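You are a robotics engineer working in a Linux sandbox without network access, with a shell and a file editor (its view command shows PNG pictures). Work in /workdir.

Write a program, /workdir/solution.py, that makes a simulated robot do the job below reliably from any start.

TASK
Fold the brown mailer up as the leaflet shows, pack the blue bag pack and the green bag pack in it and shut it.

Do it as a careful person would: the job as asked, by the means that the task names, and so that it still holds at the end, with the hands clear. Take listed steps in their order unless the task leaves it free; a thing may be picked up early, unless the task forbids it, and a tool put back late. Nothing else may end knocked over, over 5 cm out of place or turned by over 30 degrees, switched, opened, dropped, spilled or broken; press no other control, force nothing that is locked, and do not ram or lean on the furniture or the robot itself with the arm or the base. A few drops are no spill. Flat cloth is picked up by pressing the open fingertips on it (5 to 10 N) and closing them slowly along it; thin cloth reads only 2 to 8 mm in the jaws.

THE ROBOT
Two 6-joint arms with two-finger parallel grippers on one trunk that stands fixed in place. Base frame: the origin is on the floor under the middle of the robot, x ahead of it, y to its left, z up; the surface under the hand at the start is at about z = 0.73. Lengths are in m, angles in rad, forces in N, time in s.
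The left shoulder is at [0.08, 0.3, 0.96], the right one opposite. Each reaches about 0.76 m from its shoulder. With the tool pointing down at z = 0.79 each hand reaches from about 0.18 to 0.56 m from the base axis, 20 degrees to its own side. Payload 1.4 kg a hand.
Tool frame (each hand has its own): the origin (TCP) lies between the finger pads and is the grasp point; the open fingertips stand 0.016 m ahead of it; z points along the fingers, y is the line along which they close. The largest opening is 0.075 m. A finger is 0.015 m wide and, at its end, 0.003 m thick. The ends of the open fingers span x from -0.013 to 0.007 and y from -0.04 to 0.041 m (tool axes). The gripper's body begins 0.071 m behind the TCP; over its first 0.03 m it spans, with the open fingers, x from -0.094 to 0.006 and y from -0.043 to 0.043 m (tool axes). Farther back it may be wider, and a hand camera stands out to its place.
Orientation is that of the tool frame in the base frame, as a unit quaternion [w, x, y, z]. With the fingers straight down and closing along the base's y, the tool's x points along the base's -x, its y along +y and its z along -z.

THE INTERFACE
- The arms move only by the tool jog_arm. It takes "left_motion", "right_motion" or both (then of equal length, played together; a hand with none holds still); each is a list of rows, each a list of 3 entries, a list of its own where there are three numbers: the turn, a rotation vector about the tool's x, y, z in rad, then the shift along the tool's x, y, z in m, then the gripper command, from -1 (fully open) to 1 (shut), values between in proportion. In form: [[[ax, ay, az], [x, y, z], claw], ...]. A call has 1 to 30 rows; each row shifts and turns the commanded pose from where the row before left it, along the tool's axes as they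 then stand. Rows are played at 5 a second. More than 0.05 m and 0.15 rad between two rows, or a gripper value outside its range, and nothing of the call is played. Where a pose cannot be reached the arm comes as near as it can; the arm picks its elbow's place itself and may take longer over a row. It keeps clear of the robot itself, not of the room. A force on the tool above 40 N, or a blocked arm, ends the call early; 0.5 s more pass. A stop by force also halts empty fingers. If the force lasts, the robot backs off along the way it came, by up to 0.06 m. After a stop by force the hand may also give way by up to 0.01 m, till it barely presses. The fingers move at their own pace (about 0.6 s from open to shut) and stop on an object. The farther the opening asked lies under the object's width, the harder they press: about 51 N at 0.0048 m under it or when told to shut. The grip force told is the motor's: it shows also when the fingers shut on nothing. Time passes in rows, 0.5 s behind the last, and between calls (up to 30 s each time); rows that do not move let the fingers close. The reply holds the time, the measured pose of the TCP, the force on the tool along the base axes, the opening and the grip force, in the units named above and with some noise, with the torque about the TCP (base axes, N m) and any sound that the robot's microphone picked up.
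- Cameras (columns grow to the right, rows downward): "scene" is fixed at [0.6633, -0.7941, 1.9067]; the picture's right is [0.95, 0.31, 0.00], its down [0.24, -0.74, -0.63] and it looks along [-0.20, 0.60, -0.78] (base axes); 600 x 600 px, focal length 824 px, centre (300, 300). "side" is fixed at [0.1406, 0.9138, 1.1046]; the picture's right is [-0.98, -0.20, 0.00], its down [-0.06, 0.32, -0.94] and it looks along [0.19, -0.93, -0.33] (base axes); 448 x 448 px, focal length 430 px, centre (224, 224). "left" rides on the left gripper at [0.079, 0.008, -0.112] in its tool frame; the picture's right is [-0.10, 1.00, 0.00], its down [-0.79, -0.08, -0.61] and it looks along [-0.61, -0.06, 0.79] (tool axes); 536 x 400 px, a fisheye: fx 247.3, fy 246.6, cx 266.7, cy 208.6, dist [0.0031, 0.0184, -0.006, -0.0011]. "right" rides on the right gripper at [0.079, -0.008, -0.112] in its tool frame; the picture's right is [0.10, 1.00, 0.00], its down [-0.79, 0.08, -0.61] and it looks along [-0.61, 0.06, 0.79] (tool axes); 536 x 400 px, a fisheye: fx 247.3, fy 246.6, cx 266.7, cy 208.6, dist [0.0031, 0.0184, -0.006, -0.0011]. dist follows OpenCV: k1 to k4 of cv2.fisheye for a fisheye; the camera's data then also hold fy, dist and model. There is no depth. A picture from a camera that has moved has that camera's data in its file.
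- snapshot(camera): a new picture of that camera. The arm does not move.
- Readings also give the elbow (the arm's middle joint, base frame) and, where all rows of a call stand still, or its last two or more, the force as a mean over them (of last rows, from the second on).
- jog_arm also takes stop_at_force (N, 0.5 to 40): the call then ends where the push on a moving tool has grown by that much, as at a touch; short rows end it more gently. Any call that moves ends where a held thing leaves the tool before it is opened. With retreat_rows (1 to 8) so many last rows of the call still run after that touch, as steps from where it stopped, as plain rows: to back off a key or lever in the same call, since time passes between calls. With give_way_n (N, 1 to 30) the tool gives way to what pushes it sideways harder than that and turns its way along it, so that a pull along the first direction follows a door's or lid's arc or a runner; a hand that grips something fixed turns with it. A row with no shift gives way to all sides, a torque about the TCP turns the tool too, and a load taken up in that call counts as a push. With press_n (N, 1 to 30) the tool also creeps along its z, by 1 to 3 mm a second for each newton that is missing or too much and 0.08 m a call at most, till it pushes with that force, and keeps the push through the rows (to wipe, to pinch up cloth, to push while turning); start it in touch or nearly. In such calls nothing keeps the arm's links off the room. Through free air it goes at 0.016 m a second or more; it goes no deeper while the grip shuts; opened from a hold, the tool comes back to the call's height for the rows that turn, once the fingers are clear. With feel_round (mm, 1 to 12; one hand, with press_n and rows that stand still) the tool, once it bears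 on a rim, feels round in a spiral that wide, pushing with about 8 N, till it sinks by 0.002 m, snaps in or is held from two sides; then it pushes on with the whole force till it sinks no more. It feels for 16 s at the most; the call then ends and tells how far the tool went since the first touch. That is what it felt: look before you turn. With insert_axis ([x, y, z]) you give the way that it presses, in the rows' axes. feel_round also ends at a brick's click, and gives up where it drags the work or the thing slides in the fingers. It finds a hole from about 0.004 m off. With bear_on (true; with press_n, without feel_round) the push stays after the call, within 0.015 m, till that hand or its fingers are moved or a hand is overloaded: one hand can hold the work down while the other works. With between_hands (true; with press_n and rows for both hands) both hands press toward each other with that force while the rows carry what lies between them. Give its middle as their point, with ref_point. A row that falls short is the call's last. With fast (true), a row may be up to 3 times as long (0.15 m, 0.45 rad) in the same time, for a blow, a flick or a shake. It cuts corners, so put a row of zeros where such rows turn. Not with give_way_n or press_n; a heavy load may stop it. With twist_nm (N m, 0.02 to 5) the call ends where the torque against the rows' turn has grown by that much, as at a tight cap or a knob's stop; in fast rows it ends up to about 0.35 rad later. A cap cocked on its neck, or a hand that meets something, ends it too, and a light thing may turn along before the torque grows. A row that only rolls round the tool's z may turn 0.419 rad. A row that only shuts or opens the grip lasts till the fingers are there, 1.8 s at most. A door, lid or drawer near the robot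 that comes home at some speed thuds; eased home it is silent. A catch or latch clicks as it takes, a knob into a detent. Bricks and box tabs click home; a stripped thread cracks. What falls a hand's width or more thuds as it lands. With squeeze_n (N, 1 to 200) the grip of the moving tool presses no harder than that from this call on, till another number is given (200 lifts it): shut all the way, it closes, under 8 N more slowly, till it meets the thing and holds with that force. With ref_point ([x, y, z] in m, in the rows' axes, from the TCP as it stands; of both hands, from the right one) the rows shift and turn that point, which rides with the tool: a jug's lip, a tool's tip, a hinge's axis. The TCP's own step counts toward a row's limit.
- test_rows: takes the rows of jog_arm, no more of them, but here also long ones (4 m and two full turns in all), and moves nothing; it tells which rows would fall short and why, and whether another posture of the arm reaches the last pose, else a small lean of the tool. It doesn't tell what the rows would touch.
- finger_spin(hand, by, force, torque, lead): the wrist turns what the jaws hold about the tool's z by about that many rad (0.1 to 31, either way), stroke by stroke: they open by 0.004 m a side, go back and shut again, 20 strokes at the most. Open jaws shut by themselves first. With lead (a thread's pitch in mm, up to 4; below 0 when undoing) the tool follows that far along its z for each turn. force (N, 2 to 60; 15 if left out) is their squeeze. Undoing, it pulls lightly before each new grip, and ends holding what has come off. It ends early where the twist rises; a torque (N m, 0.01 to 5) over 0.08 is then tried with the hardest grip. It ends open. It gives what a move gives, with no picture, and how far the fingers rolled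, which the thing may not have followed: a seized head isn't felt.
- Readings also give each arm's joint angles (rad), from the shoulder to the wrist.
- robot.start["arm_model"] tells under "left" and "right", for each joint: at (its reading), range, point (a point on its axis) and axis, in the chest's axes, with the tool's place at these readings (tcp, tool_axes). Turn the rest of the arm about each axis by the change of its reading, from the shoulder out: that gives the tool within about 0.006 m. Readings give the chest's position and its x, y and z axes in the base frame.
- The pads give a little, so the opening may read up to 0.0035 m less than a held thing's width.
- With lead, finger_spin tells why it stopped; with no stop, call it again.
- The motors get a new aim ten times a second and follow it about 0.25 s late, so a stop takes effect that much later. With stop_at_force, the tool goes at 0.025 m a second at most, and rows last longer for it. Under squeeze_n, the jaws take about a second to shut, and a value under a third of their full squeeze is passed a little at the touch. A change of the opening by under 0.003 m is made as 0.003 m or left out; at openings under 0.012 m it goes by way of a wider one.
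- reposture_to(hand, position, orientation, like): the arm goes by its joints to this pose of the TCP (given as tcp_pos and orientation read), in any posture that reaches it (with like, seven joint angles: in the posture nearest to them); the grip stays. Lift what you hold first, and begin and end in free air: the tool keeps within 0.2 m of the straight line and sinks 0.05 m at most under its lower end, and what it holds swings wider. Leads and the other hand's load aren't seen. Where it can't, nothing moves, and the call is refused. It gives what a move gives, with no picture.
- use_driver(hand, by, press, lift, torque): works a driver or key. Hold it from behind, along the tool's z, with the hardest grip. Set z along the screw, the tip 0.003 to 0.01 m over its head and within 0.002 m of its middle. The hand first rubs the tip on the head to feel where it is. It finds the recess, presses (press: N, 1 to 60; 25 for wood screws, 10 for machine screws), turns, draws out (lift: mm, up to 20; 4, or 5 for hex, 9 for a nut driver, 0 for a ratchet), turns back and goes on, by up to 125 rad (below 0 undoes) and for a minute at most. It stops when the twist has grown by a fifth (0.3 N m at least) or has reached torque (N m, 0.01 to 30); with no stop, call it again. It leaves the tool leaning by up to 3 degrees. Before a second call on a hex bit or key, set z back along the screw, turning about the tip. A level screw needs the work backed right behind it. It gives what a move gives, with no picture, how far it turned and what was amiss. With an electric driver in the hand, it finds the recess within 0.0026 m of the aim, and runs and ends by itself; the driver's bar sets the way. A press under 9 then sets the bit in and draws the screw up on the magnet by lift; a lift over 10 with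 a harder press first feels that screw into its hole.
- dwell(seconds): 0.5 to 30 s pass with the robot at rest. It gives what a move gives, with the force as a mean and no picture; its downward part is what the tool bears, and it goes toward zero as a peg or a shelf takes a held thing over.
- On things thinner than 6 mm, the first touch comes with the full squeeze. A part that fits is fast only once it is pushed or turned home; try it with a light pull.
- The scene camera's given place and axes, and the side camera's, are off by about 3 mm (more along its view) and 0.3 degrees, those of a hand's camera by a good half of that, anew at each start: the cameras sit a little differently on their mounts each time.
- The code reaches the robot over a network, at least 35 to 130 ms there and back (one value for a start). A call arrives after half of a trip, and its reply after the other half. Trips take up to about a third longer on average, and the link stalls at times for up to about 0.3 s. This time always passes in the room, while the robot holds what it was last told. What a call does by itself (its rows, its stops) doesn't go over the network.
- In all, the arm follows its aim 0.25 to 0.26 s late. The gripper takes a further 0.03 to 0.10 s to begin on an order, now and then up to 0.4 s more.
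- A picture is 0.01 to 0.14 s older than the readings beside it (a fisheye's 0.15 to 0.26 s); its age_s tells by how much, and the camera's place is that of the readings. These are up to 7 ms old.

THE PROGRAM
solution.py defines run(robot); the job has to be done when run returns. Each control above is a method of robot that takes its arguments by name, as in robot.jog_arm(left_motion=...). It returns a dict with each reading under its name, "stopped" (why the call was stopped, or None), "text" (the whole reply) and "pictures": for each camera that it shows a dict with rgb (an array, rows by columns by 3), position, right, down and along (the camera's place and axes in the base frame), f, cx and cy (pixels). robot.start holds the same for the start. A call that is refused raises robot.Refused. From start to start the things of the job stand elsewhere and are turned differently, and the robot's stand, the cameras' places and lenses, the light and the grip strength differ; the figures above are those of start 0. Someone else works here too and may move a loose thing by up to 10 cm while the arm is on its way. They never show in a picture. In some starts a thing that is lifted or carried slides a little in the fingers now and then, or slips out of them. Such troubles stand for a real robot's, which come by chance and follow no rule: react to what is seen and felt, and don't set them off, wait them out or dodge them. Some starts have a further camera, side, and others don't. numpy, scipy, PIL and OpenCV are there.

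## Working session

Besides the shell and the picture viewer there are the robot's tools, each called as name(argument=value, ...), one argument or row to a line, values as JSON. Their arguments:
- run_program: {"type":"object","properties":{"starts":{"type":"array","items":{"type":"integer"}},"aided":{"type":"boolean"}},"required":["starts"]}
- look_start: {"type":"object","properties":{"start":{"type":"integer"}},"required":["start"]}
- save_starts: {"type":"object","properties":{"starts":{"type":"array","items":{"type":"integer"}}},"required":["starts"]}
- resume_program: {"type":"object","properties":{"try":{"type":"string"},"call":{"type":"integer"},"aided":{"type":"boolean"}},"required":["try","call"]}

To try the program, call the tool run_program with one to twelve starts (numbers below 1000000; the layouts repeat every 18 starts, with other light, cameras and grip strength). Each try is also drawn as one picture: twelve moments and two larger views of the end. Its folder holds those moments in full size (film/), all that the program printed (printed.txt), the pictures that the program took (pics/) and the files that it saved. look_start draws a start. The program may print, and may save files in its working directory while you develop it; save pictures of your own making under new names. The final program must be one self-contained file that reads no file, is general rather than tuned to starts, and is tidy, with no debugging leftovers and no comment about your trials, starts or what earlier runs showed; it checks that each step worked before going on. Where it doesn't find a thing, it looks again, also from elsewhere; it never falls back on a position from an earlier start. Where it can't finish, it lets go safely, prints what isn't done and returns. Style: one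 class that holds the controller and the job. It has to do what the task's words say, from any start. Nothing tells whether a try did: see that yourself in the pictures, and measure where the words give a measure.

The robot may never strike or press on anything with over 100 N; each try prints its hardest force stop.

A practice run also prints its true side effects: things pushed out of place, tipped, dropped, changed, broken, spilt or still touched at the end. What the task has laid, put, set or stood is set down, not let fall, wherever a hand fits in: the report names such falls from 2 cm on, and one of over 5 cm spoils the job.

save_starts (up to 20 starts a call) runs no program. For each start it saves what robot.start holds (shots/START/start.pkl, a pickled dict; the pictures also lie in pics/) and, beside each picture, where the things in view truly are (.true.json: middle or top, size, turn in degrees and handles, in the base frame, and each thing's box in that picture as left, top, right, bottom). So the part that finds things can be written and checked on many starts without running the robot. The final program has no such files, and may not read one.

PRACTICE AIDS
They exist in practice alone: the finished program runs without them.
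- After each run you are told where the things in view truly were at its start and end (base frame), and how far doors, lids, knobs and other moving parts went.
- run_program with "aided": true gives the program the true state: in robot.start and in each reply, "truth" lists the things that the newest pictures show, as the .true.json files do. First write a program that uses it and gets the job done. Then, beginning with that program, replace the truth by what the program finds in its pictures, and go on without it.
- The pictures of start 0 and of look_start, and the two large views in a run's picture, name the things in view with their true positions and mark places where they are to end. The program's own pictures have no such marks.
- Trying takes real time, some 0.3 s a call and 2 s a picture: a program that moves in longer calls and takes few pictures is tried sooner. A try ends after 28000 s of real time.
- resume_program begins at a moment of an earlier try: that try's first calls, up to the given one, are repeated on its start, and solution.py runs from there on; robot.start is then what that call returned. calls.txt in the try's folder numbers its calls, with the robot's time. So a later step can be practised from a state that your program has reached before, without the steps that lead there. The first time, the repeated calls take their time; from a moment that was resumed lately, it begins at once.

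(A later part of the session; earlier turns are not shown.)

run_program(
  starts=[64,65,66,67,68,69,70,71,72,73,74,75],
)

```text
start 64: the program ran to its end; ended at 1201 s after 416 calls; force stops 0; side effects: none; picture: runs/095_start64/film.png
truly, at the start (base frame, m): brown mailer middle [0.37, 0.041, 0.731], turned -107.0 degrees; blue bag pack middle [0.437, 0.379, 0.738], turned 4.0 degrees; brown mailer inside top [0.374, 0.04, 0.733], turned -107.0 degrees; green bag pack middle [0.503, -0.232, 0.738], turned -156.0 degrees; brown mailer right outer wall middle [0.333, -0.077, 0.731], turned to -0.0 degrees (shut 90.0, open 0.0); brown mailer right wall top middle [0.324, -0.108, 0.731], turned to 0.0 degrees (shut 90.0, open 0.0); brown mailer right inner wall middle [0.314, -0.139, 0.731], turned to 0.0 degrees (shut 90.0, open 0.0); brown mailer right front ear middle [0.258, -0.043, 0.731], turned to -0.0 degrees (shut 90.0, open 0.0); brown mailer right back ear middle [0.415, -0.092, 0.731], turned to 0.0 degrees (shut 90.0, open 0.0); brown mailer left front ear middle [0.326, 0.174, 0.731], turned to -0.0 degrees (shut 90.0, open 0.0); brown mailer left wall top middle [0.417, 0.19, 0.731], turned to 0.0 degrees (shut 90.0, open 0.0); brown mailer left inner wall middle [0.426, 0.22, 0.731], turned to 0.0 degrees (shut 90.0, open 0.0); brown mailer left outer wall middle [0.407, 0.158, 0.731], turned to -0.0 degrees (shut 90.0, open 0.0); brown mailer front wall middle [0.291, 0.066, 0.731], turned to 0.0 degrees (shut 90.0, open 0.0); brown mailer back wall middle [0.45, 0.016, 0.731], turned to -0.0 degrees (shut 90.0, open 0.0); brown mailer right lid wing middle [0.498, -0.108, 0.731], turned to 0.0 degrees (shut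 90.0, open 0.0)
truly, at the end (base frame, m): brown mailer middle [0.451, -0.084, 0.731], turned 11.0 degrees; blue bag pack middle [0.449, -0.089, 0.741], turned 9.0 degrees; brown mailer inside top [0.45, -0.08, 0.733], turned 11.0 degrees; green bag pack middle [0.454, -0.086, 0.758], turned 11.0 degrees; brown mailer left front ear middle [0.369, -0.131, 0.76], turned to 89.5 degrees (shut 90.0, open 0.0); brown mailer left wall top middle [0.363, -0.101, 0.791], turned to 80.9 degrees (shut 90.0, open 0.0); brown mailer left outer wall middle [0.359, -0.101, 0.761], turned to 89.6 degrees (shut 90.0, open 0.0); brown mailer left inner wall middle [0.366, -0.1, 0.763], turned to 98.3 degrees (shut 90.0, open 0.0); brown mailer left lid wing middle [0.375, -0.097, 0.767], turned to 103.2 degrees (shut 90.0, open 0.0); brown mailer front wall middle [0.462, -0.137, 0.761], turned to 89.4 degrees (shut 90.0, open 0.0); brown mailer tuck flap middle [0.461, -0.134, 0.76], turned to 88.0 degrees (shut 90.0, open 0.0); brown mailer left back ear middle [0.357, -0.072, 0.759], turned to 89.5 degrees (shut 90.0, open 0.0); brown mailer lid middle [0.451, -0.083, 0.788], turned to 91.5 degrees (shut 90.0, open 0.0); brown mailer right front ear middle [0.545, -0.096, 0.76], turned to 89.5 degrees (shut 90.0, open 0.0); brown mailer back wall middle [0.441, -0.031, 0.761], turned to 91.0 degrees (shut 90.0, open 0.0); brown mailer right wall top middle [0.54, -0.066, 0.791], turned to 81.0 degrees (shut 90.0, open 0.0)
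truly, parts that move: brown mailer right outer wall turns from 90 (shut) to 0 (open) degrees: -0 at the start, -0 to 90.4 on the way, 89.6 at the end; brown mailer right wall top turns from 90 (shut) to 0 (open) degrees: 0 at the start, 0 to 96.1 on the way, 81 at the end; brown mailer right inner wall turns from 90 (shut) to 0 (open) degrees: 0 at the start, 0 to 110 on the way, 98.2 at the end; brown mailer right front ear turns from 90 (shut) to 0 (open) degrees: -0 at the start, -21.2 to 142 on the way, 89.5 at the end; brown mailer right back ear turns from 90 (shut) to 0 (open) degrees: 0 at the start, -26.7 to 151 on the way, 89.5 at the end; brown mailer left front ear turns from 90 (shut) to 0 (open) degrees: -0 at the start, -21.2 to 145.4 on the way, 89.5 at the end; brown mailer left wall top turns from 90 (shut) to 0 (open) degrees: 0 at the start, 0 to 95.9 on the way, 80.9 at the end; brown mailer left inner wall turns from 90 (shut) to 0 (open) degrees: 0 at the start, -0.1 to 109.4 on the way, 98.3 at the end
The mailer is folded, packed and shut.

start 65: the program ran to its end; ended at 1172 s after 408 calls; force stops 1, the hardest at 40 N; side effects: none; picture: runs/095_start65/film.png
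truly, at the start (base frame, m): brown mailer middle [0.447, -0.026, 0.731], turned -123.0 degrees; blue bag pack middle [0.602, 0.293, 0.738], turned 4.0 degrees; brown mailer inside top [0.45, -0.028, 0.733], turned -123.0 degrees; green bag pack middle [0.431, -0.418, 0.738], turned 2.0 degrees; brown mailer right inner wall middle [0.344, -0.183, 0.731], turned to 0.0 degrees (shut 90.0, open 0.0); brown mailer right wall top middle [0.362, -0.156, 0.731], turned to 0.0 degrees (shut 90.0, open 0.0); brown mailer right front ear middle [0.316, -0.076, 0.731], turned to -0.0 degrees (shut 90.0, open 0.0); brown mailer right outer wall middle [0.38, -0.129, 0.731], turned to -0.0 degrees (shut 90.0, open 0.0); brown mailer right back ear middle [0.454, -0.166, 0.731], turned to 0.0 degrees (shut 90.0, open 0.0); brown mailer front wall middle [0.377, 0.02, 0.731], turned to 0.0 degrees (shut 90.0, open 0.0); brown mailer back wall middle [0.517, -0.071, 0.731], turned to -0.0 degrees (shut 90.0, open 0.0); brown mailer right lid wing middle [0.53, -0.203, 0.731], turned to 0.0 degrees (shut 90.0, open 0.0); brown mailer lid middle [0.586, -0.116, 0.731], turned to -0.0 degrees (shut 90.0, open 0.0); brown mailer left front ear middle [0.44, 0.115, 0.731], turned to -0.0 degrees (shut 90.0, open 0.0); brown mailer left outer wall middle [0.514, 0.077, 0.731], turned to -0.0 degrees (shut 90.0, open 0.0); brown mailer left back ear middle [0.578, 0.025, 0.731], turned to 0.0 degrees (shut 90.0, open 0.0)
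truly, at the end (base frame, m): brown mailer middle [0.451, -0.072, 0.731], turned 13.0 degrees; blue bag pack middle [0.448, -0.075, 0.741], turned 11.0 degrees; brown mailer inside top [0.45, -0.068, 0.733], turned 13.0 degrees; green bag pack middle [0.455, -0.07, 0.758], turned -165.0 degrees; brown mailer left front ear middle [0.37, -0.121, 0.76], turned to 89.5 degrees (shut 90.0, open 0.0); brown mailer left wall top middle [0.363, -0.091, 0.791], turned to 81.1 degrees (shut 90.0, open 0.0); brown mailer left outer wall middle [0.36, -0.092, 0.761], turned to 89.6 degrees (shut 90.0, open 0.0); brown mailer left inner wall middle [0.367, -0.091, 0.763], turned to 98.1 degrees (shut 90.0, open 0.0); brown mailer front wall middle [0.463, -0.125, 0.761], turned to 89.4 degrees (shut 90.0, open 0.0); brown mailer left lid wing middle [0.376, -0.088, 0.767], turned to 103.2 degrees (shut 90.0, open 0.0); brown mailer tuck flap middle [0.462, -0.122, 0.76], turned to 88.1 degrees (shut 90.0, open 0.0); brown mailer left back ear middle [0.357, -0.062, 0.759], turned to 89.5 degrees (shut 90.0, open 0.0); brown mailer lid middle [0.451, -0.071, 0.788], turned to 91.5 degrees (shut 90.0, open 0.0); brown mailer right front ear middle [0.546, -0.082, 0.76], turned to 89.5 degrees (shut 90.0, open 0.0); brown mailer back wall middle [0.439, -0.02, 0.761], turned to 91.1 degrees (shut 90.0, open 0.0); brown mailer right lid wing middle [0.526, -0.054, 0.767], turned to 103.2 degrees (shut 90.0, open 0.0)
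truly, parts that move: brown mailer right inner wall turns from 90 (shut) to 0 (open) degrees: 0 at the start, 0 to 110 on the way, 98.4 at the end; brown mailer right wall top turns from 90 (shut) to 0 (open) degrees: 0 at the start, 0 to 96 on the way, 80.8 at the end; brown mailer right front ear turns from 90 (shut) to 0 (open) degrees: -0 at the start, -19.6 to 143.3 on the way, 89.5 at the end; brown mailer right outer wall turns from 90 (shut) to 0 (open) degrees: -0 at the start, -0 to 90.5 on the way, 89.6 at the end; brown mailer right back ear turns from 90 (shut) to 0 (open) degrees: 0 at the start, -25.4 to 156 on the way, 89.5 at the end; brown mailer front wall turns from 90 (shut) to 0 (open) degrees: 0 at the start, 0 to 145 on the way, 89.4 at the end; brown mailer back wall turns from 90 (shut) to 0 (open) degrees: -0 at the start, -0 to 148.5 on the way, 91.1 at the end; brown mailer right lid wing turns from 90 (shut) to 0 (open) degrees: 0 at the start, -11.2 to 172 on the way, 103.2 at the end
The mailer is folded, packed and shut.

start 66: the program ran to its end; ended at 1205 s after 426 calls; force stops 0; side effects: none; picture: runs/095_start66/film.png
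truly, at the start (base frame, m): brown mailer middle [0.422, 0.109, 0.731], turned 19.0 degrees; blue bag pack middle [0.526, 0.44, 0.738], turned -21.0 degrees; brown mailer inside top [0.421, 0.113, 0.733], turned 19.0 degrees; green bag pack middle [0.292, -0.182, 0.738], turned 158.0 degrees; brown mailer left front ear middle [0.341, -0.006, 0.731], turned to -0.0 degrees (shut 90.0, open 0.0); brown mailer left back ear middle [0.288, 0.15, 0.731], turned to 0.0 degrees (shut 90.0, open 0.0); brown mailer left lid wing middle [0.27, 0.232, 0.731], turned to 0.0 degrees (shut 90.0, open 0.0); brown mailer left inner wall middle [0.244, 0.048, 0.731], turned to 0.0 degrees (shut 90.0, open 0.0); brown mailer left wall top middle [0.275, 0.058, 0.731], turned to 0.0 degrees (shut 90.0, open 0.0); brown mailer left outer wall middle [0.306, 0.069, 0.731], turned to -0.0 degrees (shut 90.0, open 0.0); brown mailer back wall middle [0.395, 0.188, 0.731], turned to -0.0 degrees (shut 90.0, open 0.0); brown mailer lid middle [0.368, 0.266, 0.731], turned to -0.0 degrees (shut 90.0, open 0.0); brown mailer tuck flap middle [0.342, 0.339, 0.731], turned to -0.0 degrees (shut 90.0, open 0.0); brown mailer front wall middle [0.449, 0.03, 0.731], turned to 0.0 degrees (shut 90.0, open 0.0); brown mailer right lid wing middle [0.466, 0.3, 0.731], turned to 0.0 degrees (shut 90.0, open 0.0); brown mailer right back ear middle [0.503, 0.224, 0.731], turned to 0.0 degrees (shut 90.0, open 0.0)
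truly, at the end (base frame, m): brown mailer middle [0.449, -0.087, 0.731], turned 13.0 degrees; blue bag pack middle [0.445, -0.088, 0.741], turned 12.0 degrees; brown mailer inside top [0.448, -0.084, 0.733], turned 13.0 degrees; green bag pack middle [0.452, -0.082, 0.758], turned 13.0 degrees; brown mailer left front ear middle [0.367, -0.137, 0.76], turned to 89.5 degrees (shut 90.0, open 0.0); brown mailer left wall top middle [0.361, -0.107, 0.791], turned to 81.0 degrees (shut 90.0, open 0.0); brown mailer left outer wall middle [0.357, -0.108, 0.761], turned to 89.6 degrees (shut 90.0, open 0.0); brown mailer left inner wall middle [0.364, -0.106, 0.763], turned to 98.2 degrees (shut 90.0, open 0.0); brown mailer left lid wing middle [0.373, -0.103, 0.767], turned to 103.2 degrees (shut 90.0, open 0.0); brown mailer front wall middle [0.46, -0.14, 0.761], turned to 89.4 degrees (shut 90.0, open 0.0); brown mailer tuck flap middle [0.46, -0.138, 0.76], turned to 88.1 degrees (shut 90.0, open 0.0); brown mailer left back ear middle [0.354, -0.078, 0.759], turned to 89.5 degrees (shut 90.0, open 0.0); brown mailer lid middle [0.449, -0.087, 0.788], turned to 91.5 degrees (shut 90.0, open 0.0); brown mailer right front ear middle [0.543, -0.098, 0.76], turned to 89.5 degrees (shut 90.0, open 0.0); brown mailer back wall middle [0.437, -0.035, 0.761], turned to 91.0 degrees (shut 90.0, open 0.0); brown mailer right wall top middle [0.537, -0.068, 0.791], turned to 80.9 degrees (shut 90.0, open 0.0)
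truly, parts that move: brown mailer left front ear turns from 90 (shut) to 0 (open) degrees: -0 at the start, -19.4 to 141.5 on the way, 89.5 at the end; brown mailer left back ear turns from 90 (shut) to 0 (open) degrees: 0 at the start, -25.1 to 150.9 on the way, 89.5 at the end; brown mailer left lid wing turns from 90 (shut) to 0 (open) degrees: 0 at the start, -9.6 to 172 on the way, 103.2 at the end; brown mailer left inner wall turns from 90 (shut) to 0 (open) degrees: 0 at the start, 0 to 105.7 on the way, 98.2 at the end; brown mailer left wall top turns from 90 (shut) to 0 (open) degrees: 0 at the start, 0 to 98.7 on the way, 81 at the end; brown mailer left outer wall turns from 90 (shut) to 0 (open) degrees: -0 at the start, -0 to 90.4 on the way, 89.6 at the end; brown mailer back wall turns from 90 (shut) to 0 (open) degrees: -0 at the start, -0 to 148.3 on the way, 91 at the end; brown mailer lid turns from 90 (shut) to 0 (open) degrees: -0 at the start, -4.4 to 91.5 on the way, 91.5 at the end
The mailer is folded, packed and shut.

start 67: the program ran to its end; ended at 1181 s after 414 calls; force stops 0; side effects: none; picture: runs/095_start67/film.png
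truly, at the start (base frame, m): brown mailer middle [0.429, -0.093, 0.731], turned 37.0 degrees; blue bag pack middle [0.465, 0.28, 0.738], turned 61.0 degrees; brown mailer inside top [0.427, -0.09, 0.733], turned 37.0 degrees; green bag pack middle [0.364, -0.437, 0.738], turned -19.0 degrees; brown mailer lid middle [0.33, 0.04, 0.731], turned to -0.0 degrees (shut 90.0, open 0.0); brown mailer tuck flap middle [0.284, 0.103, 0.731], turned to -0.0 degrees (shut 90.0, open 0.0); brown mailer right lid wing middle [0.413, 0.102, 0.731], turned to 0.0 degrees (shut 90.0, open 0.0); brown mailer back wall middle [0.379, -0.026, 0.731], turned to -0.0 degrees (shut 90.0, open 0.0); brown mailer left lid wing middle [0.247, -0.021, 0.731], turned to 0.0 degrees (shut 90.0, open 0.0); brown mailer left front ear middle [0.387, -0.226, 0.731], turned to -0.0 degrees (shut 90.0, open 0.0); brown mailer left inner wall middle [0.278, -0.205, 0.731], turned to 0.0 degrees (shut 90.0, open 0.0); brown mailer left wall top middle [0.304, -0.186, 0.731], turned to 0.0 degrees (shut 90.0, open 0.0); brown mailer left outer wall middle [0.33, -0.166, 0.731], turned to -0.0 degrees (shut 90.0, open 0.0); brown mailer right back ear middle [0.471, 0.041, 0.731], turned to 0.0 degrees (shut 90.0, open 0.0); brown mailer left back ear middle [0.289, -0.095, 0.731], turned to 0.0 degrees (shut 90.0, open 0.0); brown mailer front wall middle [0.479, -0.16, 0.731], turned to 0.0 degrees (shut 90.0, open 0.0)
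truly, at the end (base frame, m): brown mailer middle [0.446, -0.083, 0.731], turned 14.0 degrees; blue bag pack middle [0.451, -0.082, 0.741], turned 17.0 degrees; brown mailer inside top [0.445, -0.079, 0.733], turned 14.0 degrees; green bag pack middle [0.453, -0.083, 0.758], turned -163.0 degrees; brown mailer left front ear middle [0.367, -0.135, 0.76], turned to 89.5 degrees (shut 90.0, open 0.0); brown mailer left wall top middle [0.359, -0.105, 0.791], turned to 80.8 degrees (shut 90.0, open 0.0); brown mailer left outer wall middle [0.356, -0.106, 0.761], turned to 89.6 degrees (shut 90.0, open 0.0); brown mailer left inner wall middle [0.363, -0.104, 0.763], turned to 98.4 degrees (shut 90.0, open 0.0); brown mailer left lid wing middle [0.371, -0.101, 0.767], turned to 103.2 degrees (shut 90.0, open 0.0); brown mailer front wall middle [0.46, -0.136, 0.761], turned to 89.4 degrees (shut 90.0, open 0.0); brown mailer tuck flap middle [0.459, -0.133, 0.76], turned to 88.1 degrees (shut 90.0, open 0.0); brown mailer left back ear middle [0.352, -0.077, 0.759], turned to 89.5 degrees (shut 90.0, open 0.0); brown mailer lid middle [0.446, -0.083, 0.788], turned to 91.5 degrees (shut 90.0, open 0.0); brown mailer back wall middle [0.433, -0.031, 0.761], turned to 91.0 degrees (shut 90.0, open 0.0); brown mailer right front ear middle [0.541, -0.091, 0.76], turned to 89.5 degrees (shut 90.0, open 0.0); brown mailer right wall top middle [0.534, -0.061, 0.791], turned to 81.0 degrees (shut 90.0, open 0.0)
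truly, parts that move: brown mailer lid turns from 90 (shut) to 0 (open) degrees: -0 at the start, -3.7 to 91.5 on the way, 91.5 at the end; brown mailer tuck flap turns from 90 (shut) to 0 (open) degrees: -0 at the start, -1.1 to 115.7 on the way, 88.1 at the end; brown mailer right lid wing turns from 90 (shut) to 0 (open) degrees: 0 at the start, 0 to 172 on the way, 103.2 at the end; brown mailer back wall turns from 90 (shut) to 0 (open) degrees: -0 at the start, -0 to 148.9 on the way, 91 at the end; brown mailer left lid wing turns from 90 (shut) to 0 (open) degrees: 0 at the start, -10.2 to 172 on the way, 103.2 at the end; brown mailer left front ear turns from 90 (shut) to 0 (open) degrees: -0 at the start, -18.1 to 143.2 on the way, 89.5 at the end; brown mailer left inner wall turns from 90 (shut) to 0 (open) degrees: 0 at the start, 0 to 112.9 on the way, 98.4 at the end; brown mailer left wall top turns from 90 (shut) to 0 (open) degrees: 0 at the start, 0 to 97.1 on the way, 80.8 at the end
The mailer is folded, packed and shut.

start 68: the program ran to its end; ended at 1133 s after 404 calls; force stops 0; side effects: none; picture: runs/095_start68/film.png
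truly, at the start (base frame, m): brown mailer middle [0.445, -0.003, 0.731], turned -71.0 degrees; blue bag pack middle [0.562, 0.377, 0.738], turned 42.0 degrees; brown mailer inside top [0.449, -0.002, 0.733], turned -71.0 degrees; green bag pack middle [0.608, -0.293, 0.738], turned 153.0 degrees; brown mailer left inner wall middle [0.383, 0.175, 0.731], turned to 0.0 degrees (shut 90.0, open 0.0); brown mailer left wall top middle [0.393, 0.144, 0.731], turned to 0.0 degrees (shut 90.0, open 0.0); brown mailer left outer wall middle [0.404, 0.113, 0.731], turned to -0.0 degrees (shut 90.0, open 0.0); brown mailer left front ear middle [0.33, 0.077, 0.731], turned to -0.0 degrees (shut 90.0, open 0.0); brown mailer left back ear middle [0.485, 0.132, 0.731], turned to 0.0 degrees (shut 90.0, open 0.0); brown mailer front wall middle [0.366, -0.03, 0.731], turned to 0.0 degrees (shut 90.0, open 0.0); brown mailer left lid wing middle [0.567, 0.15, 0.731], turned to 0.0 degrees (shut 90.0, open 0.0); brown mailer back wall middle [0.524, 0.025, 0.731], turned to -0.0 degrees (shut 90.0, open 0.0); brown mailer lid middle [0.601, 0.052, 0.731], turned to -0.0 degrees (shut 90.0, open 0.0); brown mailer right front ear middle [0.405, -0.137, 0.731], turned to -0.0 degrees (shut 90.0, open 0.0); brown mailer right outer wall middle [0.486, -0.119, 0.731], turned to -0.0 degrees (shut 90.0, open 0.0); brown mailer right back ear middle [0.56, -0.083, 0.731], turned to 0.0 degrees (shut 90.0, open 0.0)
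truly, at the end (base frame, m): brown mailer middle [0.45, -0.079, 0.731], turned 15.0 degrees; blue bag pack middle [0.45, -0.083, 0.741], turned 14.0 degrees; brown mailer inside top [0.449, -0.075, 0.733], turned 15.0 degrees; green bag pack middle [0.454, -0.075, 0.758], turned 16.0 degrees; brown mailer left front ear middle [0.371, -0.131, 0.76], turned to 89.5 degrees (shut 90.0, open 0.0); brown mailer left wall top middle [0.363, -0.102, 0.791], turned to 81.2 degrees (shut 90.0, open 0.0); brown mailer left outer wall middle [0.359, -0.103, 0.761], turned to 89.6 degrees (shut 90.0, open 0.0); brown mailer left inner wall middle [0.366, -0.101, 0.763], turned to 98.0 degrees (shut 90.0, open 0.0); brown mailer left lid wing middle [0.375, -0.098, 0.767], turned to 103.2 degrees (shut 90.0, open 0.0); brown mailer front wall middle [0.464, -0.131, 0.761], turned to 89.4 degrees (shut 90.0, open 0.0); brown mailer tuck flap middle [0.463, -0.128, 0.76], turned to 88.1 degrees (shut 90.0, open 0.0); brown mailer left back ear middle [0.355, -0.073, 0.759], turned to 89.5 degrees (shut 90.0, open 0.0); brown mailer lid middle [0.45, -0.078, 0.788], turned to 91.5 degrees (shut 90.0, open 0.0); brown mailer back wall middle [0.436, -0.027, 0.761], turned to 91.1 degrees (shut 90.0, open 0.0); brown mailer right front ear middle [0.545, -0.085, 0.76], turned to 89.5 degrees (shut 90.0, open 0.0); brown mailer right lid wing middle [0.524, -0.058, 0.767], turned to 103.2 degrees (shut 90.0, open 0.0)
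truly, parts that move: brown mailer left inner wall turns from 90 (shut) to 0 (open) degrees: 0 at the start, 0 to 108 on the way, 98 at the end; brown mailer left wall top turns from 90 (shut) to 0 (open) degrees: 0 at the start, 0 to 95.9 on the way, 81.2 at the end; brown mailer left outer wall turns from 90 (shut) to 0 (open) degrees: -0 at the start, -0 to 90.4 on the way, 89.6 at the end; brown mailer left front ear turns from 90 (shut) to 0 (open) degrees: -0 at the start, -20.4 to 149.5 on the way, 89.5 at the end; brown mailer left back ear turns from 90 (shut) to 0 (open) degrees: 0 at the start, -26.5 to 150.1 on the way, 89.5 at the end; brown mailer front wall turns from 90 (shut) to 0 (open) degrees: 0 at the start, 0 to 145.3 on the way, 89.4 at the end; brown mailer left lid wing turns from 90 (shut) to 0 (open) degrees: 0 at the start, -7.8 to 172 on the way, 103.2 at the end; brown mailer back wall turns from 90 (shut) to 0 (open) degrees: -0 at the start, -0 to 148.6 on the way, 91.1 at the end
The mailer is folded, packed and shut.

start 69: the program ran to its end; ended at 1181 s after 404 calls; force stops 0; side effects: none; picture: runs/095_start69/film.png
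truly, at the start (base frame, m): brown mailer middle [0.39, 0.056, 0.731], turned -104.0 degrees; blue bag pack middle [0.593, 0.278, 0.738], turned 113.0 degrees; brown mailer inside top [0.394, 0.055, 0.733], turned -104.0 degrees; green bag pack middle [0.508, -0.186, 0.738], turned 145.0 degrees; brown mailer left inner wall middle [0.434, 0.239, 0.731], turned to 0.0 degrees (shut 90.0, open 0.0); brown mailer right inner wall middle [0.346, -0.127, 0.731], turned to 0.0 degrees (shut 90.0, open 0.0); brown mailer left wall top middle [0.427, 0.208, 0.731], turned to 0.0 degrees (shut 90.0, open 0.0); brown mailer left front ear middle [0.337, 0.186, 0.731], turned to -0.0 degrees (shut 90.0, open 0.0); brown mailer left outer wall middle [0.419, 0.176, 0.731], turned to -0.0 degrees (shut 90.0, open 0.0); brown mailer right wall top middle [0.354, -0.095, 0.731], turned to 0.0 degrees (shut 90.0, open 0.0)
truly, at the end (base frame, m): brown mailer middle [0.442, -0.078, 0.731], turned 16.0 degrees; blue bag pack middle [0.44, -0.079, 0.741], turned -164.0 degrees; brown mailer inside top [0.441, -0.074, 0.733], turned 16.0 degrees; green bag pack middle [0.442, -0.08, 0.758], turned 17.0 degrees; brown mailer left front ear middle [0.363, -0.132, 0.76], turned to 89.5 degrees (shut 90.0, open 0.0); brown mailer left wall top middle [0.355, -0.102, 0.791], turned to 81.0 degrees (shut 90.0, open 0.0); brown mailer left outer wall middle [0.352, -0.103, 0.761], turned to 89.6 degrees (shut 90.0, open 0.0); brown mailer left inner wall middle [0.359, -0.101, 0.763], turned to 98.2 degrees (shut 90.0, open 0.0); brown mailer left lid wing middle [0.367, -0.098, 0.767], turned to 103.2 degrees (shut 90.0, open 0.0); brown mailer front wall middle [0.456, -0.13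, 0.761], turned to 89.4 degrees (shut 90.0, open 0.0); brown mailer tuck flap middle [0.456, -0.127, 0.76], turned to 88.1 degrees (shut 90.0, open 0.0); brown mailer left back ear middle [0.347, -0.073, 0.759], turned to 89.5 degrees (shut 90.0, open 0.0); brown mailer lid middle [0.442, -0.077, 0.788], turned to 91.5 degrees (shut 90.0, open 0.0); brown mailer back wall middle [0.427, -0.026, 0.761], turned to 91.1 degrees (shut 90.0, open 0.0); brown mailer right front ear middle [0.537, -0.083, 0.76], turned to 89.5 degrees (shut 90.0, open 0.0); brown mailer right wall top middle [0.529, -0.054, 0.791], turned to 81.4 degrees (shut 90.0, open 0.0)
truly, parts that move: brown mailer left inner wall turns from 90 (shut) to 0 (open) degrees: 0 at the start, -0.1 to 108.1 on the way, 98.2 at the end; brown mailer right inner wall turns from 90 (shut) to 0 (open) degrees: 0 at the start, 0 to 110 on the way, 97.8 at the end; brown mailer left wall top turns from 90 (shut) to 0 (open) degrees: 0 at the start, 0 to 95.9 on the way, 81 at the end; brown mailer left front ear turns from 90 (shut) to 0 (open) degrees: -0 at the start, -19.3 to 143.3 on the way, 89.5 at the end; brown mailer left outer wall turns from 90 (shut) to 0 (open) degrees: -0 at the start, -0 to 90.4 on the way, 89.6 at the end; brown mailer right wall top turns from 90 (shut) to 0 (open) degrees: 0 at the start, 0 to 96.5 on the way, 81.4 at the end; brown mailer left back ear turns from 90 (shut) to 0 (open) degrees: 0 at the start, -15.5 to 147.4 on the way, 89.5 at the end; brown mailer front wall turns from 90 (shut) to 0 (open) degrees: 0 at the start, 0 to 144.9 on the way, 89.4 at the end
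The mailer is folded, packed and shut.

start 70: the program ran to its end; ended at 1172 s after 414 calls; force stops 0; side effects: none; picture: runs/095_start70/film.png
truly, at the start (base frame, m): brown mailer middle [0.508, -0.143, 0.731], turned 29.0 degrees; blue bag pack middle [0.609, 0.276, 0.738], turned 138.0 degrees; brown mailer inside top [0.506, -0.139, 0.733], turned 29.0 degrees; green bag pack middle [0.58, -0.358, 0.738], turned -87.0 degrees; brown mailer left inner wall middle [0.344, -0.235, 0.731], turned to -0.0 degrees (shut 90.0, open 0.0); brown mailer left front ear middle [0.449, -0.27, 0.731], turned to -0.0 degrees (shut 90.0, open 0.0); brown mailer left wall top middle [0.372, -0.219, 0.731], turned to -0.0 degrees (shut 90.0, open 0.0); brown mailer tuck flap middle [0.389, 0.07, 0.731], turned to -0.0 degrees (shut 90.0, open 0.0); brown mailer left outer wall middle [0.401, -0.203, 0.731], turned to -0.0 degrees (shut 90.0, open 0.0)
truly, at the end (base frame, m): brown mailer middle [0.437, -0.094, 0.731], turned 17.0 degrees; blue bag pack middle [0.44, -0.095, 0.741], turned -162.0 degrees; brown mailer inside top [0.436, -0.09, 0.733], turned 17.0 degrees; green bag pack middle [0.445, -0.092, 0.758], turned 19.0 degrees; brown mailer left front ear middle [0.359, -0.149, 0.76], turned to 89.5 degrees (shut 90.0, open 0.0); brown mailer left wall top middle [0.35, -0.12, 0.791], turned to 80.7 degrees (shut 90.0, open 0.0); brown mailer left outer wall middle [0.347, -0.121, 0.761], turned to 89.6 degrees (shut 90.0, open 0.0); brown mailer left inner wall middle [0.354, -0.119, 0.763], turned to 98.5 degrees (shut 90.0, open 0.0); brown mailer left lid wing middle [0.363, -0.115, 0.767], turned to 103.2 degrees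 (shut 90.0, open 0.0); brown mailer front wall middle [0.452, -0.146, 0.761], turned to 89.4 degrees (shut 90.0, open 0.0); brown mailer tuck flap middle [0.451, -0.143, 0.76], turned to 88.1 degrees (shut 90.0, open 0.0); brown mailer left back ear middle [0.342, -0.091, 0.759], turned to 89.5 degrees (shut 90.0, open 0.0); brown mailer lid middle [0.437, -0.094, 0.788], turned to 91.5 degrees (shut 90.0, open 0.0); brown mailer back wall middle [0.421, -0.043, 0.761], turned to 91.0 degrees (shut 90.0, open 0.0); brown mailer right front ear middle [0.532, -0.098, 0.76], turned to 89.5 degrees (shut 90.0, open 0.0); brown mailer right lid wing middle [0.51, -0.071, 0.767], turned to 103.2 degrees (shut 90.0, open 0.0)
truly, parts that move: brown mailer left inner wall turns from 90 (shut) to 0 (open) degrees: -0 at the start, -0 to 111.1 on the way, 98.5 at the end; brown mailer left front ear turns from 90 (shut) to 0 (open) degrees: -0 at the start, -18.8 to 147.9 on the way, 89.5 at the end; brown mailer left wall top turns from 90 (shut) to 0 (open) degrees: -0 at the start, -0 to 98 on the way, 80.7 at the end; brown mailer tuck flap turns from 90 (shut) to 0 (open) degrees: -0 at the start, -1.1 to 115.7 on the way, 88.1 at the end; brown mailer left outer wall turns from 90 (shut) to 0 (open) degrees: -0 at the start, -0.5 to 90.5 on the way, 89.6 at the end; brown mailer left back ear turns from 90 (shut) to 0 (open) degrees: 0 at the start, -26 to 153.3 on the way, 89.5 at the end; brown mailer front wall turns from 90 (shut) to 0 (open) degrees: 0 at the start, 0 to 144.7 on the way, 89.4 at the end; brown mailer left lid wing turns from 90 (shut) to 0 (open) degrees: 0 at the start, -11.7 to 172 on the way, 103.2 at the end
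The mailer is folded, packed and shut.

start 71: the program ran to its end; ended at 1241 s after 449 calls; force stops 0; side effects: none; picture: runs/095_start71/film.png
truly, at the start (base frame, m): brown mailer middle [0.479, 0.06, 0.731], turned -58.0 degrees; blue bag pack middle [0.535, 0.454, 0.738], turned -46.0 degrees; brown mailer inside top [0.483, 0.062, 0.733], turned -58.0 degrees; green bag pack middle [0.481, -0.231, 0.738], turned -61.0 degrees; brown mailer front wall middle [0.409, 0.016, 0.731], turned to 0.0 degrees (shut 90.0, open 0.0); brown mailer right front ear middle [0.469, -0.08, 0.731], turned to -0.0 degrees (shut 90.0, open 0.0); brown mailer left inner wall middle [0.38, 0.22, 0.731], turned to 0.0 degrees (shut 90.0, open 0.0); brown mailer left wall top middle [0.397, 0.193, 0.731], turned to 0.0 degrees (shut 90.0, open 0.0); brown mailer left outer wall middle [0.415, 0.165, 0.731], turned to -0.0 degrees (shut 90.0, open 0.0); brown mailer left front ear middle [0.35, 0.114, 0.731], turned to -0.0 degrees (shut 90.0, open 0.0); brown mailer left back ear middle [0.489, 0.2, 0.731], turned to 0.0 degrees (shut 90.0, open 0.0); brown mailer right outer wall middle [0.544, -0.044, 0.731], turned to -0.0 degrees (shut 90.0, open 0.0); brown mailer right wall top middle [0.562, -0.072, 0.731], turned to 0.0 degrees (shut 90.0, open 0.0); brown mailer right inner wall middle [0.579, -0.1, 0.731], turned to 0.0 degrees (shut 90.0, open 0.0); brown mailer left lid wing middle [0.566, 0.236, 0.731], turned to 0.0 degrees (shut 90.0, open 0.0); brown mailer back wall middle [0.551, 0.104, 0.731], turned to -0.0 degrees (shut 90.0, open 0.0)
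truly, at the end (base frame, m): brown mailer middle [0.443, -0.089, 0.731], turned 15.0 degrees; blue bag pack middle [0.444, -0.09, 0.741], turned 16.0 degrees; brown mailer inside top [0.442, -0.085, 0.733], turned 15.0 degrees; green bag pack middle [0.447, -0.085, 0.758], turned -164.0 degrees; brown mailer left front ear middle [0.364, -0.142, 0.76], turned to 89.5 degrees (shut 90.0, open 0.0); brown mailer left wall top middle [0.356, -0.113, 0.791], turned to 80.6 degrees (shut 90.0, open 0.0); brown mailer left outer wall middle [0.353, -0.114, 0.761], turned to 89.6 degrees (shut 90.0, open 0.0); brown mailer left inner wall middle [0.359, -0.112, 0.763], turned to 98.6 degrees (shut 90.0, open 0.0); brown mailer left lid wing middle [0.368, -0.109, 0.767], turned to 103.2 degrees (shut 90.0, open 0.0); brown mailer front wall middle [0.457, -0.142, 0.761], turned to 89.4 degrees (shut 90.0, open 0.0); brown mailer tuck flap middle [0.456, -0.139, 0.76], turned to 88.1 degrees (shut 90.0, open 0.0); brown mailer left back ear middle [0.348, -0.084, 0.759], turned to 89.5 degrees (shut 90.0, open 0.0); brown mailer lid middle [0.443, -0.089, 0.788], turned to 91.5 degrees (shut 90.0, open 0.0); brown mailer back wall middle [0.429, -0.038, 0.761], turned to 91.0 degrees (shut 90.0, open 0.0); brown mailer right front ear middle [0.538, -0.095, 0.76], turned to 89.5 degrees (shut 90.0, open 0.0); brown mailer right lid wing middle [0.517, -0.068, 0.767], turned to 103.2 degrees (shut 90.0, open 0.0)
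truly, parts that move: brown mailer front wall turns from 90 (shut) to 0 (open) degrees: 0 at the start, 0 to 145.3 on the way, 89.4 at the end; brown mailer right front ear turns from 90 (shut) to 0 (open) degrees: -0 at the start, -20.4 to 149.4 on the way, 89.5 at the end; brown mailer left inner wall turns from 90 (shut) to 0 (open) degrees: 0 at the start, 0 to 105.4 on the way, 98.6 at the end; brown mailer left wall top turns from 90 (shut) to 0 (open) degrees: 0 at the start, 0 to 98.2 on the way, 80.6 at the end; brown mailer left outer wall turns from 90 (shut) to 0 (open) degrees: -0 at the start, -0 to 90.4 on the way, 89.6 at the end; brown mailer left front ear turns from 90 (shut) to 0 (open) degrees: -0 at the start, -20.4 to 146.1 on the way, 89.5 at the end; brown mailer left back ear turns from 90 (shut) to 0 (open) degrees: 0 at the start, -27.1 to 149.1 on the way, 89.5 at the end; brown mailer right outer wall turns from 90 (shut) to 0 (open) degrees: -0 at the start, -0 to 90.4 on the way, 89.6 at the end
Setback: stopped in row 15 (left hand): the held thing left the tool.
The mailer is folded, packed and shut.

start 72: the program ran to its end; ended at 1322 s after 490 calls; force stops 0; side effects: none; picture: runs/095_start72/film.png
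truly, at the start (base frame, m): brown mailer middle [0.349, 0.043, 0.731], turned 68.0 degrees; blue bag pack middle [0.283, 0.397, 0.738], turned 19.0 degrees; brown mailer inside top [0.345, 0.044, 0.733], turned 68.0 degrees; green bag pack middle [0.537, -0.073, 0.738], turned 99.0 degrees; brown mailer right back ear middle [0.314, 0.179, 0.731], turned to 0.0 degrees (shut 90.0, open 0.0); brown mailer right lid wing middle [0.233, 0.2, 0.731], turned to 0.0 degrees (shut 90.0, open 0.0); brown mailer right wall top middle [0.406, 0.188, 0.731], turned to 0.0 degrees (shut 90.0, open 0.0); brown mailer right inner wall middle [0.418, 0.218, 0.731], turned to 0.0 degrees (shut 90.0, open 0.0); brown mailer right outer wall middle [0.394, 0.157, 0.731], turned to -0.0 degrees (shut 90.0, open 0.0); brown mailer back wall middle [0.271, 0.074, 0.731], turned to -0.0 degrees (shut 90.0, open 0.0); brown mailer lid middle [0.195, 0.104, 0.731], turned to -0.0 degrees (shut 90.0, open 0.0); brown mailer right front ear middle [0.467, 0.119, 0.731], turned to -0.0 degrees (shut 90.0, open 0.0); brown mailer tuck flap middle [0.122, 0.132, 0.731], turned to -0.0 degrees (shut 90.0, open 0.0); brown mailer front wall middle [0.426, 0.012, 0.731], turned to 0.0 degrees (shut 90.0, open 0.0); brown mailer left lid wing middle [0.157, 0.008, 0.731], turned to 0.0 degrees (shut 90.0, open 0.0); brown mailer left back ear middle [0.231, -0.033, 0.731], turned to 0.0 degrees (shut 90.0, open 0.0)
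truly, at the end (base frame, m): brown mailer middle [0.452, -0.074, 0.731], turned 14.0 degrees; blue bag pack middle [0.45, -0.079, 0.741], turned 15.0 degrees; brown mailer inside top [0.451, -0.07, 0.733], turned 14.0 degrees; green bag pack middle [0.456, -0.076, 0.758], turned -164.0 degrees; brown mailer left front ear middle [0.372, -0.126, 0.76], turned to 89.5 degrees (shut 90.0, open 0.0); brown mailer left wall top middle [0.364, -0.096, 0.791], turned to 80.4 degrees (shut 90.0, open 0.0); brown mailer left outer wall middle [0.361, -0.097, 0.761], turned to 89.6 degrees (shut 90.0, open 0.0); brown mailer left inner wall middle [0.368, -0.096, 0.763], turned to 98.8 degrees (shut 90.0, open 0.0); brown mailer left lid wing middle [0.377, -0.092, 0.767], turned to 103.2 degrees (shut 90.0, open 0.0); brown mailer front wall middle [0.465, -0.127, 0.761], turned to 89.4 degrees (shut 90.0, open 0.0); brown mailer tuck flap middle [0.464, -0.124, 0.76], turned to 88.1 degrees (shut 90.0, open 0.0); brown mailer left back ear middle [0.357, -0.068, 0.759], turned to 89.5 degrees (shut 90.0, open 0.0); brown mailer lid middle [0.452, -0.074, 0.788], turned to 91.5 degrees (shut 90.0, open 0.0); brown mailer back wall middle [0.439, -0.022, 0.761], turned to 91.0 degrees (shut 90.0, open 0.0); brown mailer right front ear middle [0.547, -0.081, 0.76], turned to 89.5 degrees (shut 90.0, open 0.0); brown mailer right lid wing middle [0.526, -0.054, 0.767], turned to 103.2 degrees (shut 90.0, open 0.0)
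truly, parts that move: brown mailer right back ear turns from 90 (shut) to 0 (open) degrees: 0 at the start, -14.9 to 146.8 on the way, 89.5 at the end; brown mailer right lid wing turns from 90 (shut) to 0 (open) degrees: 0 at the start, 0 to 172 on the way, 103.2 at the end; brown mailer right wall top turns from 90 (shut) to 0 (open) degrees: 0 at the start, 0 to 94.7 on the way, 81 at the end; brown mailer right inner wall turns from 90 (shut) to 0 (open) degrees: 0 at the start, -0.2 to 110.6 on the way, 98.2 at the end; brown mailer right outer wall turns from 90 (shut) to 0 (open) degrees: -0 at the start, -0 to 90.4 on the way, 89.6 at the end; brown mailer back wall turns from 90 (shut) to 0 (open) degrees: -0 at the start, -0.8 to 148.7 on the way, 91 at the end; brown mailer lid turns from 90 (shut) to 0 (open) degrees: -0 at the start, -4.7 to 91.5 on the way, 91.5 at the end; brown mailer right front ear turns from 90 (shut) to 0 (open) degrees: -0 at the start, -20 to 153.1 on the way, 89.5 at the end
Setback: stopped in row 7 (right hand): the held thing left the tool.
Setback: stopped in row 16 (right hand): the held thing left the tool.
The mailer is folded, packed and shut.

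start 73: the program ran to its end; ended at 1178 s after 418 calls; force stops 0; side effects: none; picture: runs/095_start73/film.png
truly, at the start (base frame, m): brown mailer middle [0.295, -0.028, 0.731], turned -123.0 degrees; blue bag pack middle [0.411, 0.255, 0.738], turned 143.0 degrees; brown mailer inside top [0.299, -0.03, 0.733], turned -123.0 degrees; green bag pack middle [0.487, -0.384, 0.738], turned 65.0 degrees; brown mailer right lid wing middle [0.378, -0.205, 0.731], turned to 0.0 degrees (shut 90.0, open 0.0); brown mailer left front ear middle [0.289, 0.112, 0.731], turned to -0.0 degrees (shut 90.0, open 0.0); brown mailer left outer wall middle [0.363, 0.075, 0.731], turned to -0.0 degrees (shut 90.0, open 0.0); brown mailer right back ear middle [0.302, -0.168, 0.731], turned to 0.0 degrees (shut 90.0, open 0.0); brown mailer left wall top middle [0.381, 0.103, 0.731], turned to 0.0 degrees (shut 90.0, open 0.0); brown mailer left inner wall middle [0.398, 0.13, 0.731], turned to 0.0 degrees (shut 90.0, open 0.0); brown mailer lid middle [0.434, -0.118, 0.731], turned to -0.0 degrees (shut 90.0, open 0.0); brown mailer back wall middle [0.365, -0.073, 0.731], turned to -0.0 degrees (shut 90.0, open 0.0); brown mailer left back ear middle [0.426, 0.023, 0.731], turned to 0.0 degrees (shut 90.0, open 0.0); brown mailer right outer wall middle [0.228, -0.131, 0.731], turned to -0.0 degrees (shut 90.0, open 0.0); brown mailer front wall middle [0.226, 0.018, 0.731], turned to 0.0 degrees (shut 90.0, open 0.0); brown mailer right wall top middle [0.21, -0.158, 0.731], turned to 0.0 degrees (shut 90.0, open 0.0)
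truly, at the end (base frame, m): brown mailer middle [0.444, -0.085, 0.731], turned 12.0 degrees; blue bag pack middle [0.441, -0.083, 0.741], turned -168.0 degrees; brown mailer inside top [0.443, -0.081, 0.733], turned 12.0 degrees; green bag pack middle [0.446, -0.081, 0.758], turned -167.0 degrees; brown mailer left front ear middle [0.363, -0.134, 0.76], turned to 89.5 degrees (shut 90.0, open 0.0); brown mailer left wall top middle [0.356, -0.104, 0.791], turned to 81.3 degrees (shut 90.0, open 0.0); brown mailer left outer wall middle [0.353, -0.105, 0.761], turned to 89.6 degrees (shut 90.0, open 0.0); brown mailer left inner wall middle [0.36, -0.103, 0.763], turned to 97.9 degrees (shut 90.0, open 0.0); brown mailer front wall middle [0.456, -0.138, 0.761], turned to 89.4 degrees (shut 90.0, open 0.0); brown mailer left lid wing middle [0.369, -0.1, 0.767], turned to 103.2 degrees (shut 90.0, open 0.0); brown mailer tuck flap middle [0.455, -0.135, 0.76], turned to 88.1 degrees (shut 90.0, open 0.0); brown mailer left back ear middle [0.35, -0.075, 0.759], turned to 89.5 degrees (shut 90.0, open 0.0); brown mailer lid middle [0.444, -0.084, 0.788], turned to 91.5 degrees (shut 90.0, open 0.0); brown mailer back wall middle [0.433, -0.032, 0.761], turned to 91.1 degrees (shut 90.0, open 0.0); brown mailer right wall top middle [0.532, -0.065, 0.791], turned to 80.9 degrees (shut 90.0, open 0.0); brown mailer right lid wing middle [0.519, -0.067, 0.767], turned to 103.3 degrees (shut 90.0, open 0.0)
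truly, parts that move: brown mailer right lid wing turns from 90 (shut) to 0 (open) degrees: 0 at the start, -4.2 to 172 on the way, 103.3 at the end; brown mailer left front ear turns from 90 (shut) to 0 (open) degrees: -0 at the start, -20.9 to 148.3 on the way, 89.5 at the end; brown mailer left outer wall turns from 90 (shut) to 0 (open) degrees: -0 at the start, -0.6 to 90.5 on the way, 89.6 at the end; brown mailer right back ear turns from 90 (shut) to 0 (open) degrees: 0 at the start, -27 to 148.3 on the way, 89.5 at the end; brown mailer left wall top turns from 90 (shut) to 0 (open) degrees: 0 at the start, -0.2 to 95.6 on the way, 81.3 at the end; brown mailer left inner wall turns from 90 (shut) to 0 (open) degrees: 0 at the start, 0 to 111.1 on the way, 97.9 at the end; brown mailer lid turns from 90 (shut) to 0 (open) degrees: -0 at the start, -4.6 to 91.5 on the way, 91.5 at the end; brown mailer back wall turns from 90 (shut) to 0 (open) degrees: -0 at the start, -0 to 148.5 on the way, 91.1 at the end
The mailer is folded, packed and shut.

start 74: the program ran to its end; ended at 1166 s after 413 calls; force stops 0; side effects: none; picture: runs/095_start74/film.png
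truly, at the start (base frame, m): brown mailer middle [0.435, -0.049, 0.731], turned -158.0 degrees; blue bag pack middle [0.552, 0.258, 0.738], turned -71.0 degrees; brown mailer inside top [0.437, -0.052, 0.733], turned -158.0 degrees; green bag pack middle [0.317, -0.287, 0.738], turned -96.0 degrees; brown mailer right lid wing middle [0.402, -0.241, 0.731], turned to 0.0 degrees (shut 90.0, open 0.0); brown mailer right back ear middle [0.361, -0.167, 0.731], turned to 0.0 degrees (shut 90.0, open 0.0); brown mailer lid middle [0.498, -0.202, 0.731], turned to -0.0 degrees (shut 90.0, open 0.0); brown mailer back wall middle [0.467, -0.126, 0.731], turned to -0.0 degrees (shut 90.0, open 0.0); brown mailer right outer wall middle [0.321, -0.095, 0.731], turned to -0.0 degrees (shut 90.0, open 0.0); brown mailer right wall top middle [0.291, -0.107, 0.731], turned to 0.0 degrees (shut 90.0, open 0.0); brown mailer right inner wall middle [0.261, -0.119, 0.731], turned to 0.0 degrees (shut 90.0, open 0.0); brown mailer tuck flap middle [0.527, -0.274, 0.731], turned to -0.0 degrees (shut 90.0, open 0.0); brown mailer right front ear middle [0.299, -0.015, 0.731], turned to -0.0 degrees (shut 90.0, open 0.0); brown mailer left lid wing middle [0.594, -0.163, 0.731], turned to 0.0 degrees (shut 90.0, open 0.0); brown mailer left back ear middle [0.571, -0.082, 0.731], turned to 0.0 degrees (shut 90.0, open 0.0); brown mailer front wall middle [0.404, 0.029, 0.731], turned to 0.0 degrees (shut 90.0, open 0.0)
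truly, at the end (base frame, m): brown mailer middle [0.455, -0.065, 0.731], turned 11.0 degrees; blue bag pack middle [0.45, -0.066, 0.741], turned 11.0 degrees; brown mailer inside top [0.455, -0.061, 0.733], turned 11.0 degrees; green bag pack middle [0.455, -0.067, 0.758], turned 12.0 degrees; brown mailer left front ear middle [0.373, -0.113, 0.76], turned to 89.5 degrees (shut 90.0, open 0.0); brown mailer left wall top middle [0.367, -0.083, 0.791], turned to 81.5 degrees (shut 90.0, open 0.0); brown mailer left outer wall middle [0.364, -0.084, 0.761], turned to 89.6 degrees (shut 90.0, open 0.0); brown mailer front wall middle [0.466, -0.118, 0.761], turned to 89.4 degrees (shut 90.0, open 0.0); brown mailer left inner wall middle [0.371, -0.082, 0.763], turned to 97.7 degrees (shut 90.0, open 0.0); brown mailer left lid wing middle [0.38, -0.079, 0.767], turned to 103.2 degrees (shut 90.0, open 0.0); brown mailer tuck flap middle [0.466, -0.115, 0.76], turned to 88.1 degrees (shut 90.0, open 0.0); brown mailer left back ear middle [0.361, -0.054, 0.759], turned to 89.5 degrees (shut 90.0, open 0.0); brown mailer lid middle [0.455, -0.065, 0.788], turned to 91.5 degrees (shut 90.0, open 0.0); brown mailer right front ear middle [0.55, -0.077, 0.76], turned to 89.5 degrees (shut 90.0, open 0.0); brown mailer back wall middle [0.445, -0.013, 0.761], turned to 91.0 degrees (shut 90.0, open 0.0); brown mailer right wall top middle [0.544, -0.047, 0.791], turned to 81.5 degrees (shut 90.0, open 0.0)
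truly, parts that move: brown mailer right lid wing turns from 90 (shut) to 0 (open) degrees: 0 at the start, -4.1 to 172 on the way, 103.2 at the end; brown mailer right back ear turns from 90 (shut) to 0 (open) degrees: 0 at the start, -25.9 to 151.3 on the way, 89.5 at the end; brown mailer lid turns from 90 (shut) to 0 (open) degrees: -0 at the start, -5.3 to 91.5 on the way, 91.5 at the end; brown mailer back wall turns from 90 (shut) to 0 (open) degrees: -0 at the start, -0.1 to 148.5 on the way, 91 at the end; brown mailer right outer wall turns from 90 (shut) to 0 (open) degrees: -0 at the start, -0 to 90.4 on the way, 89.6 at the end; brown mailer right wall top turns from 90 (shut) to 0 (open) degrees: 0 at the start, 0 to 96.2 on the way, 81.5 at the end; brown mailer right inner wall turns from 90 (shut) to 0 (open) degrees: 0 at the start, 0 to 110.3 on the way, 97.7 at the end; brown mailer tuck flap turns from 90 (shut) to 0 (open) degrees: -0 at the start, -0.7 to 115.7 on the way, 88.1 at the end
The mailer is folded, packed and shut.

start 75: the program ran to its end; ended at 1222 s after 422 calls; force stops 0; side effects: none; picture: runs/095_start75/film.png
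truly, at the start (base frame, m): brown mailer middle [0.485, -0.023, 0.731], turned -90.0 degrees; blue bag pack middle [0.484, 0.349, 0.738], turned 135.0 degrees; brown mailer inside top [0.489, -0.023, 0.733], turned -90.0 degrees; green bag pack middle [0.613, -0.371, 0.738], turned -159.0 degrees; brown mailer right front ear middle [0.403, -0.137, 0.731], turned to -0.0 degrees (shut 90.0, open 0.0); brown mailer left front ear middle [0.404, 0.091, 0.731], turned to -0.0 degrees (shut 90.0, open 0.0); brown mailer right outer wall middle [0.485, -0.146, 0.731], turned to -0.0 degrees (shut 90.0, open 0.0); brown mailer left inner wall middle [0.486, 0.165, 0.731], turned to 0.0 degrees (shut 90.0, open 0.0); brown mailer right wall top middle [0.485, -0.179, 0.731], turned to 0.0 degrees (shut 90.0, open 0.0); brown mailer left wall top middle [0.486, 0.133, 0.731], turned to 0.0 degrees (shut 90.0, open 0.0); brown mailer front wall middle [0.402, -0.023, 0.731], turned to 0.0 degrees (shut 90.0, open 0.0); brown mailer right inner wall middle [0.485, -0.211, 0.731], turned to 0.0 degrees (shut 90.0, open 0.0); brown mailer left outer wall middle [0.486, 0.1, 0.731], turned to -0.0 degrees (shut 90.0, open 0.0); brown mailer right back ear middle [0.567, -0.137, 0.731], turned to 0.0 degrees (shut 90.0, open 0.0); brown mailer left back ear middle [0.568, 0.09, 0.731], turned to 0.0 degrees (shut 90.0, open 0.0); brown mailer back wall middle [0.569, -0.023, 0.731], turned to -0.0 degrees (shut 90.0, open 0.0)
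truly, at the end (base frame, m): brown mailer middle [0.456, -0.095, 0.731], turned 14.0 degrees; blue bag pack middle [0.455, -0.1, 0.741], turned -166.0 degrees; brown mailer inside top [0.455, -0.092, 0.733], turned 14.0 degrees; green bag pack middle [0.46, -0.099, 0.758], turned 15.0 degrees; brown mailer left front ear middle [0.376, -0.147, 0.76], turned to 89.5 degrees (shut 90.0, open 0.0); brown mailer left wall top middle [0.368, -0.117, 0.791], turned to 81.0 degrees (shut 90.0, open 0.0); brown mailer left outer wall middle [0.365, -0.118, 0.761], turned to 89.6 degrees (shut 90.0, open 0.0); brown mailer left inner wall middle [0.372, -0.116, 0.763], turned to 98.2 degrees (shut 90.0, open 0.0); brown mailer left lid wing middle [0.381, -0.113, 0.767], turned to 103.2 degrees (shut 90.0, open 0.0); brown mailer front wall middle [0.469, -0.148, 0.761], turned to 89.4 degrees (shut 90.0, open 0.0); brown mailer tuck flap middle [0.468, -0.145, 0.76], turned to 88.1 degrees (shut 90.0, open 0.0); brown mailer left back ear middle [0.361, -0.089, 0.759], turned to 89.5 degrees (shut 90.0, open 0.0); brown mailer lid middle [0.456, -0.095, 0.788], turned to 91.5 degrees (shut 90.0, open 0.0); brown mailer back wall middle [0.443, -0.044, 0.761], turned to 91.0 degrees (shut 90.0, open 0.0); brown mailer right front ear middle [0.551, -0.103, 0.76], turned to 89.5 degrees (shut 90.0, open 0.0); brown mailer right lid wing middle [0.53, -0.076, 0.767], turned to 103.2 degrees (shut 90.0, open 0.0)
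truly, parts that move: brown mailer right front ear turns from 90 (shut) to 0 (open) degrees: -0 at the start, -18.5 to 141.8 on the way, 89.5 at the end; brown mailer left front ear turns from 90 (shut) to 0 (open) degrees: -0 at the start, -18.5 to 143.4 on the way, 89.5 at the end; brown mailer right outer wall turns from 90 (shut) to 0 (open) degrees: -0 at the start, -0 to 90.4 on the way, 89.6 at the end; brown mailer left inner wall turns from 90 (shut) to 0 (open) degrees: 0 at the start, 0 to 113.3 on the way, 98.2 at the end; brown mailer right wall top turns from 90 (shut) to 0 (open) degrees: 0 at the start, -0.1 to 98 on the way, 80.9 at the end; brown mailer left wall top turns from 90 (shut) to 0 (open) degrees: 0 at the start, 0 to 96.3 on the way, 81 at the end; brown mailer front wall turns from 90 (shut) to 0 (open) degrees: 0 at the start, 0 to 144.6 on the way, 89.4 at the end; brown mailer right inner wall turns from 90 (shut) to 0 (open) degrees: 0 at the start, 0 to 110.8 on the way, 98.3 at the end
The mailer is folded, packed and shut.
```

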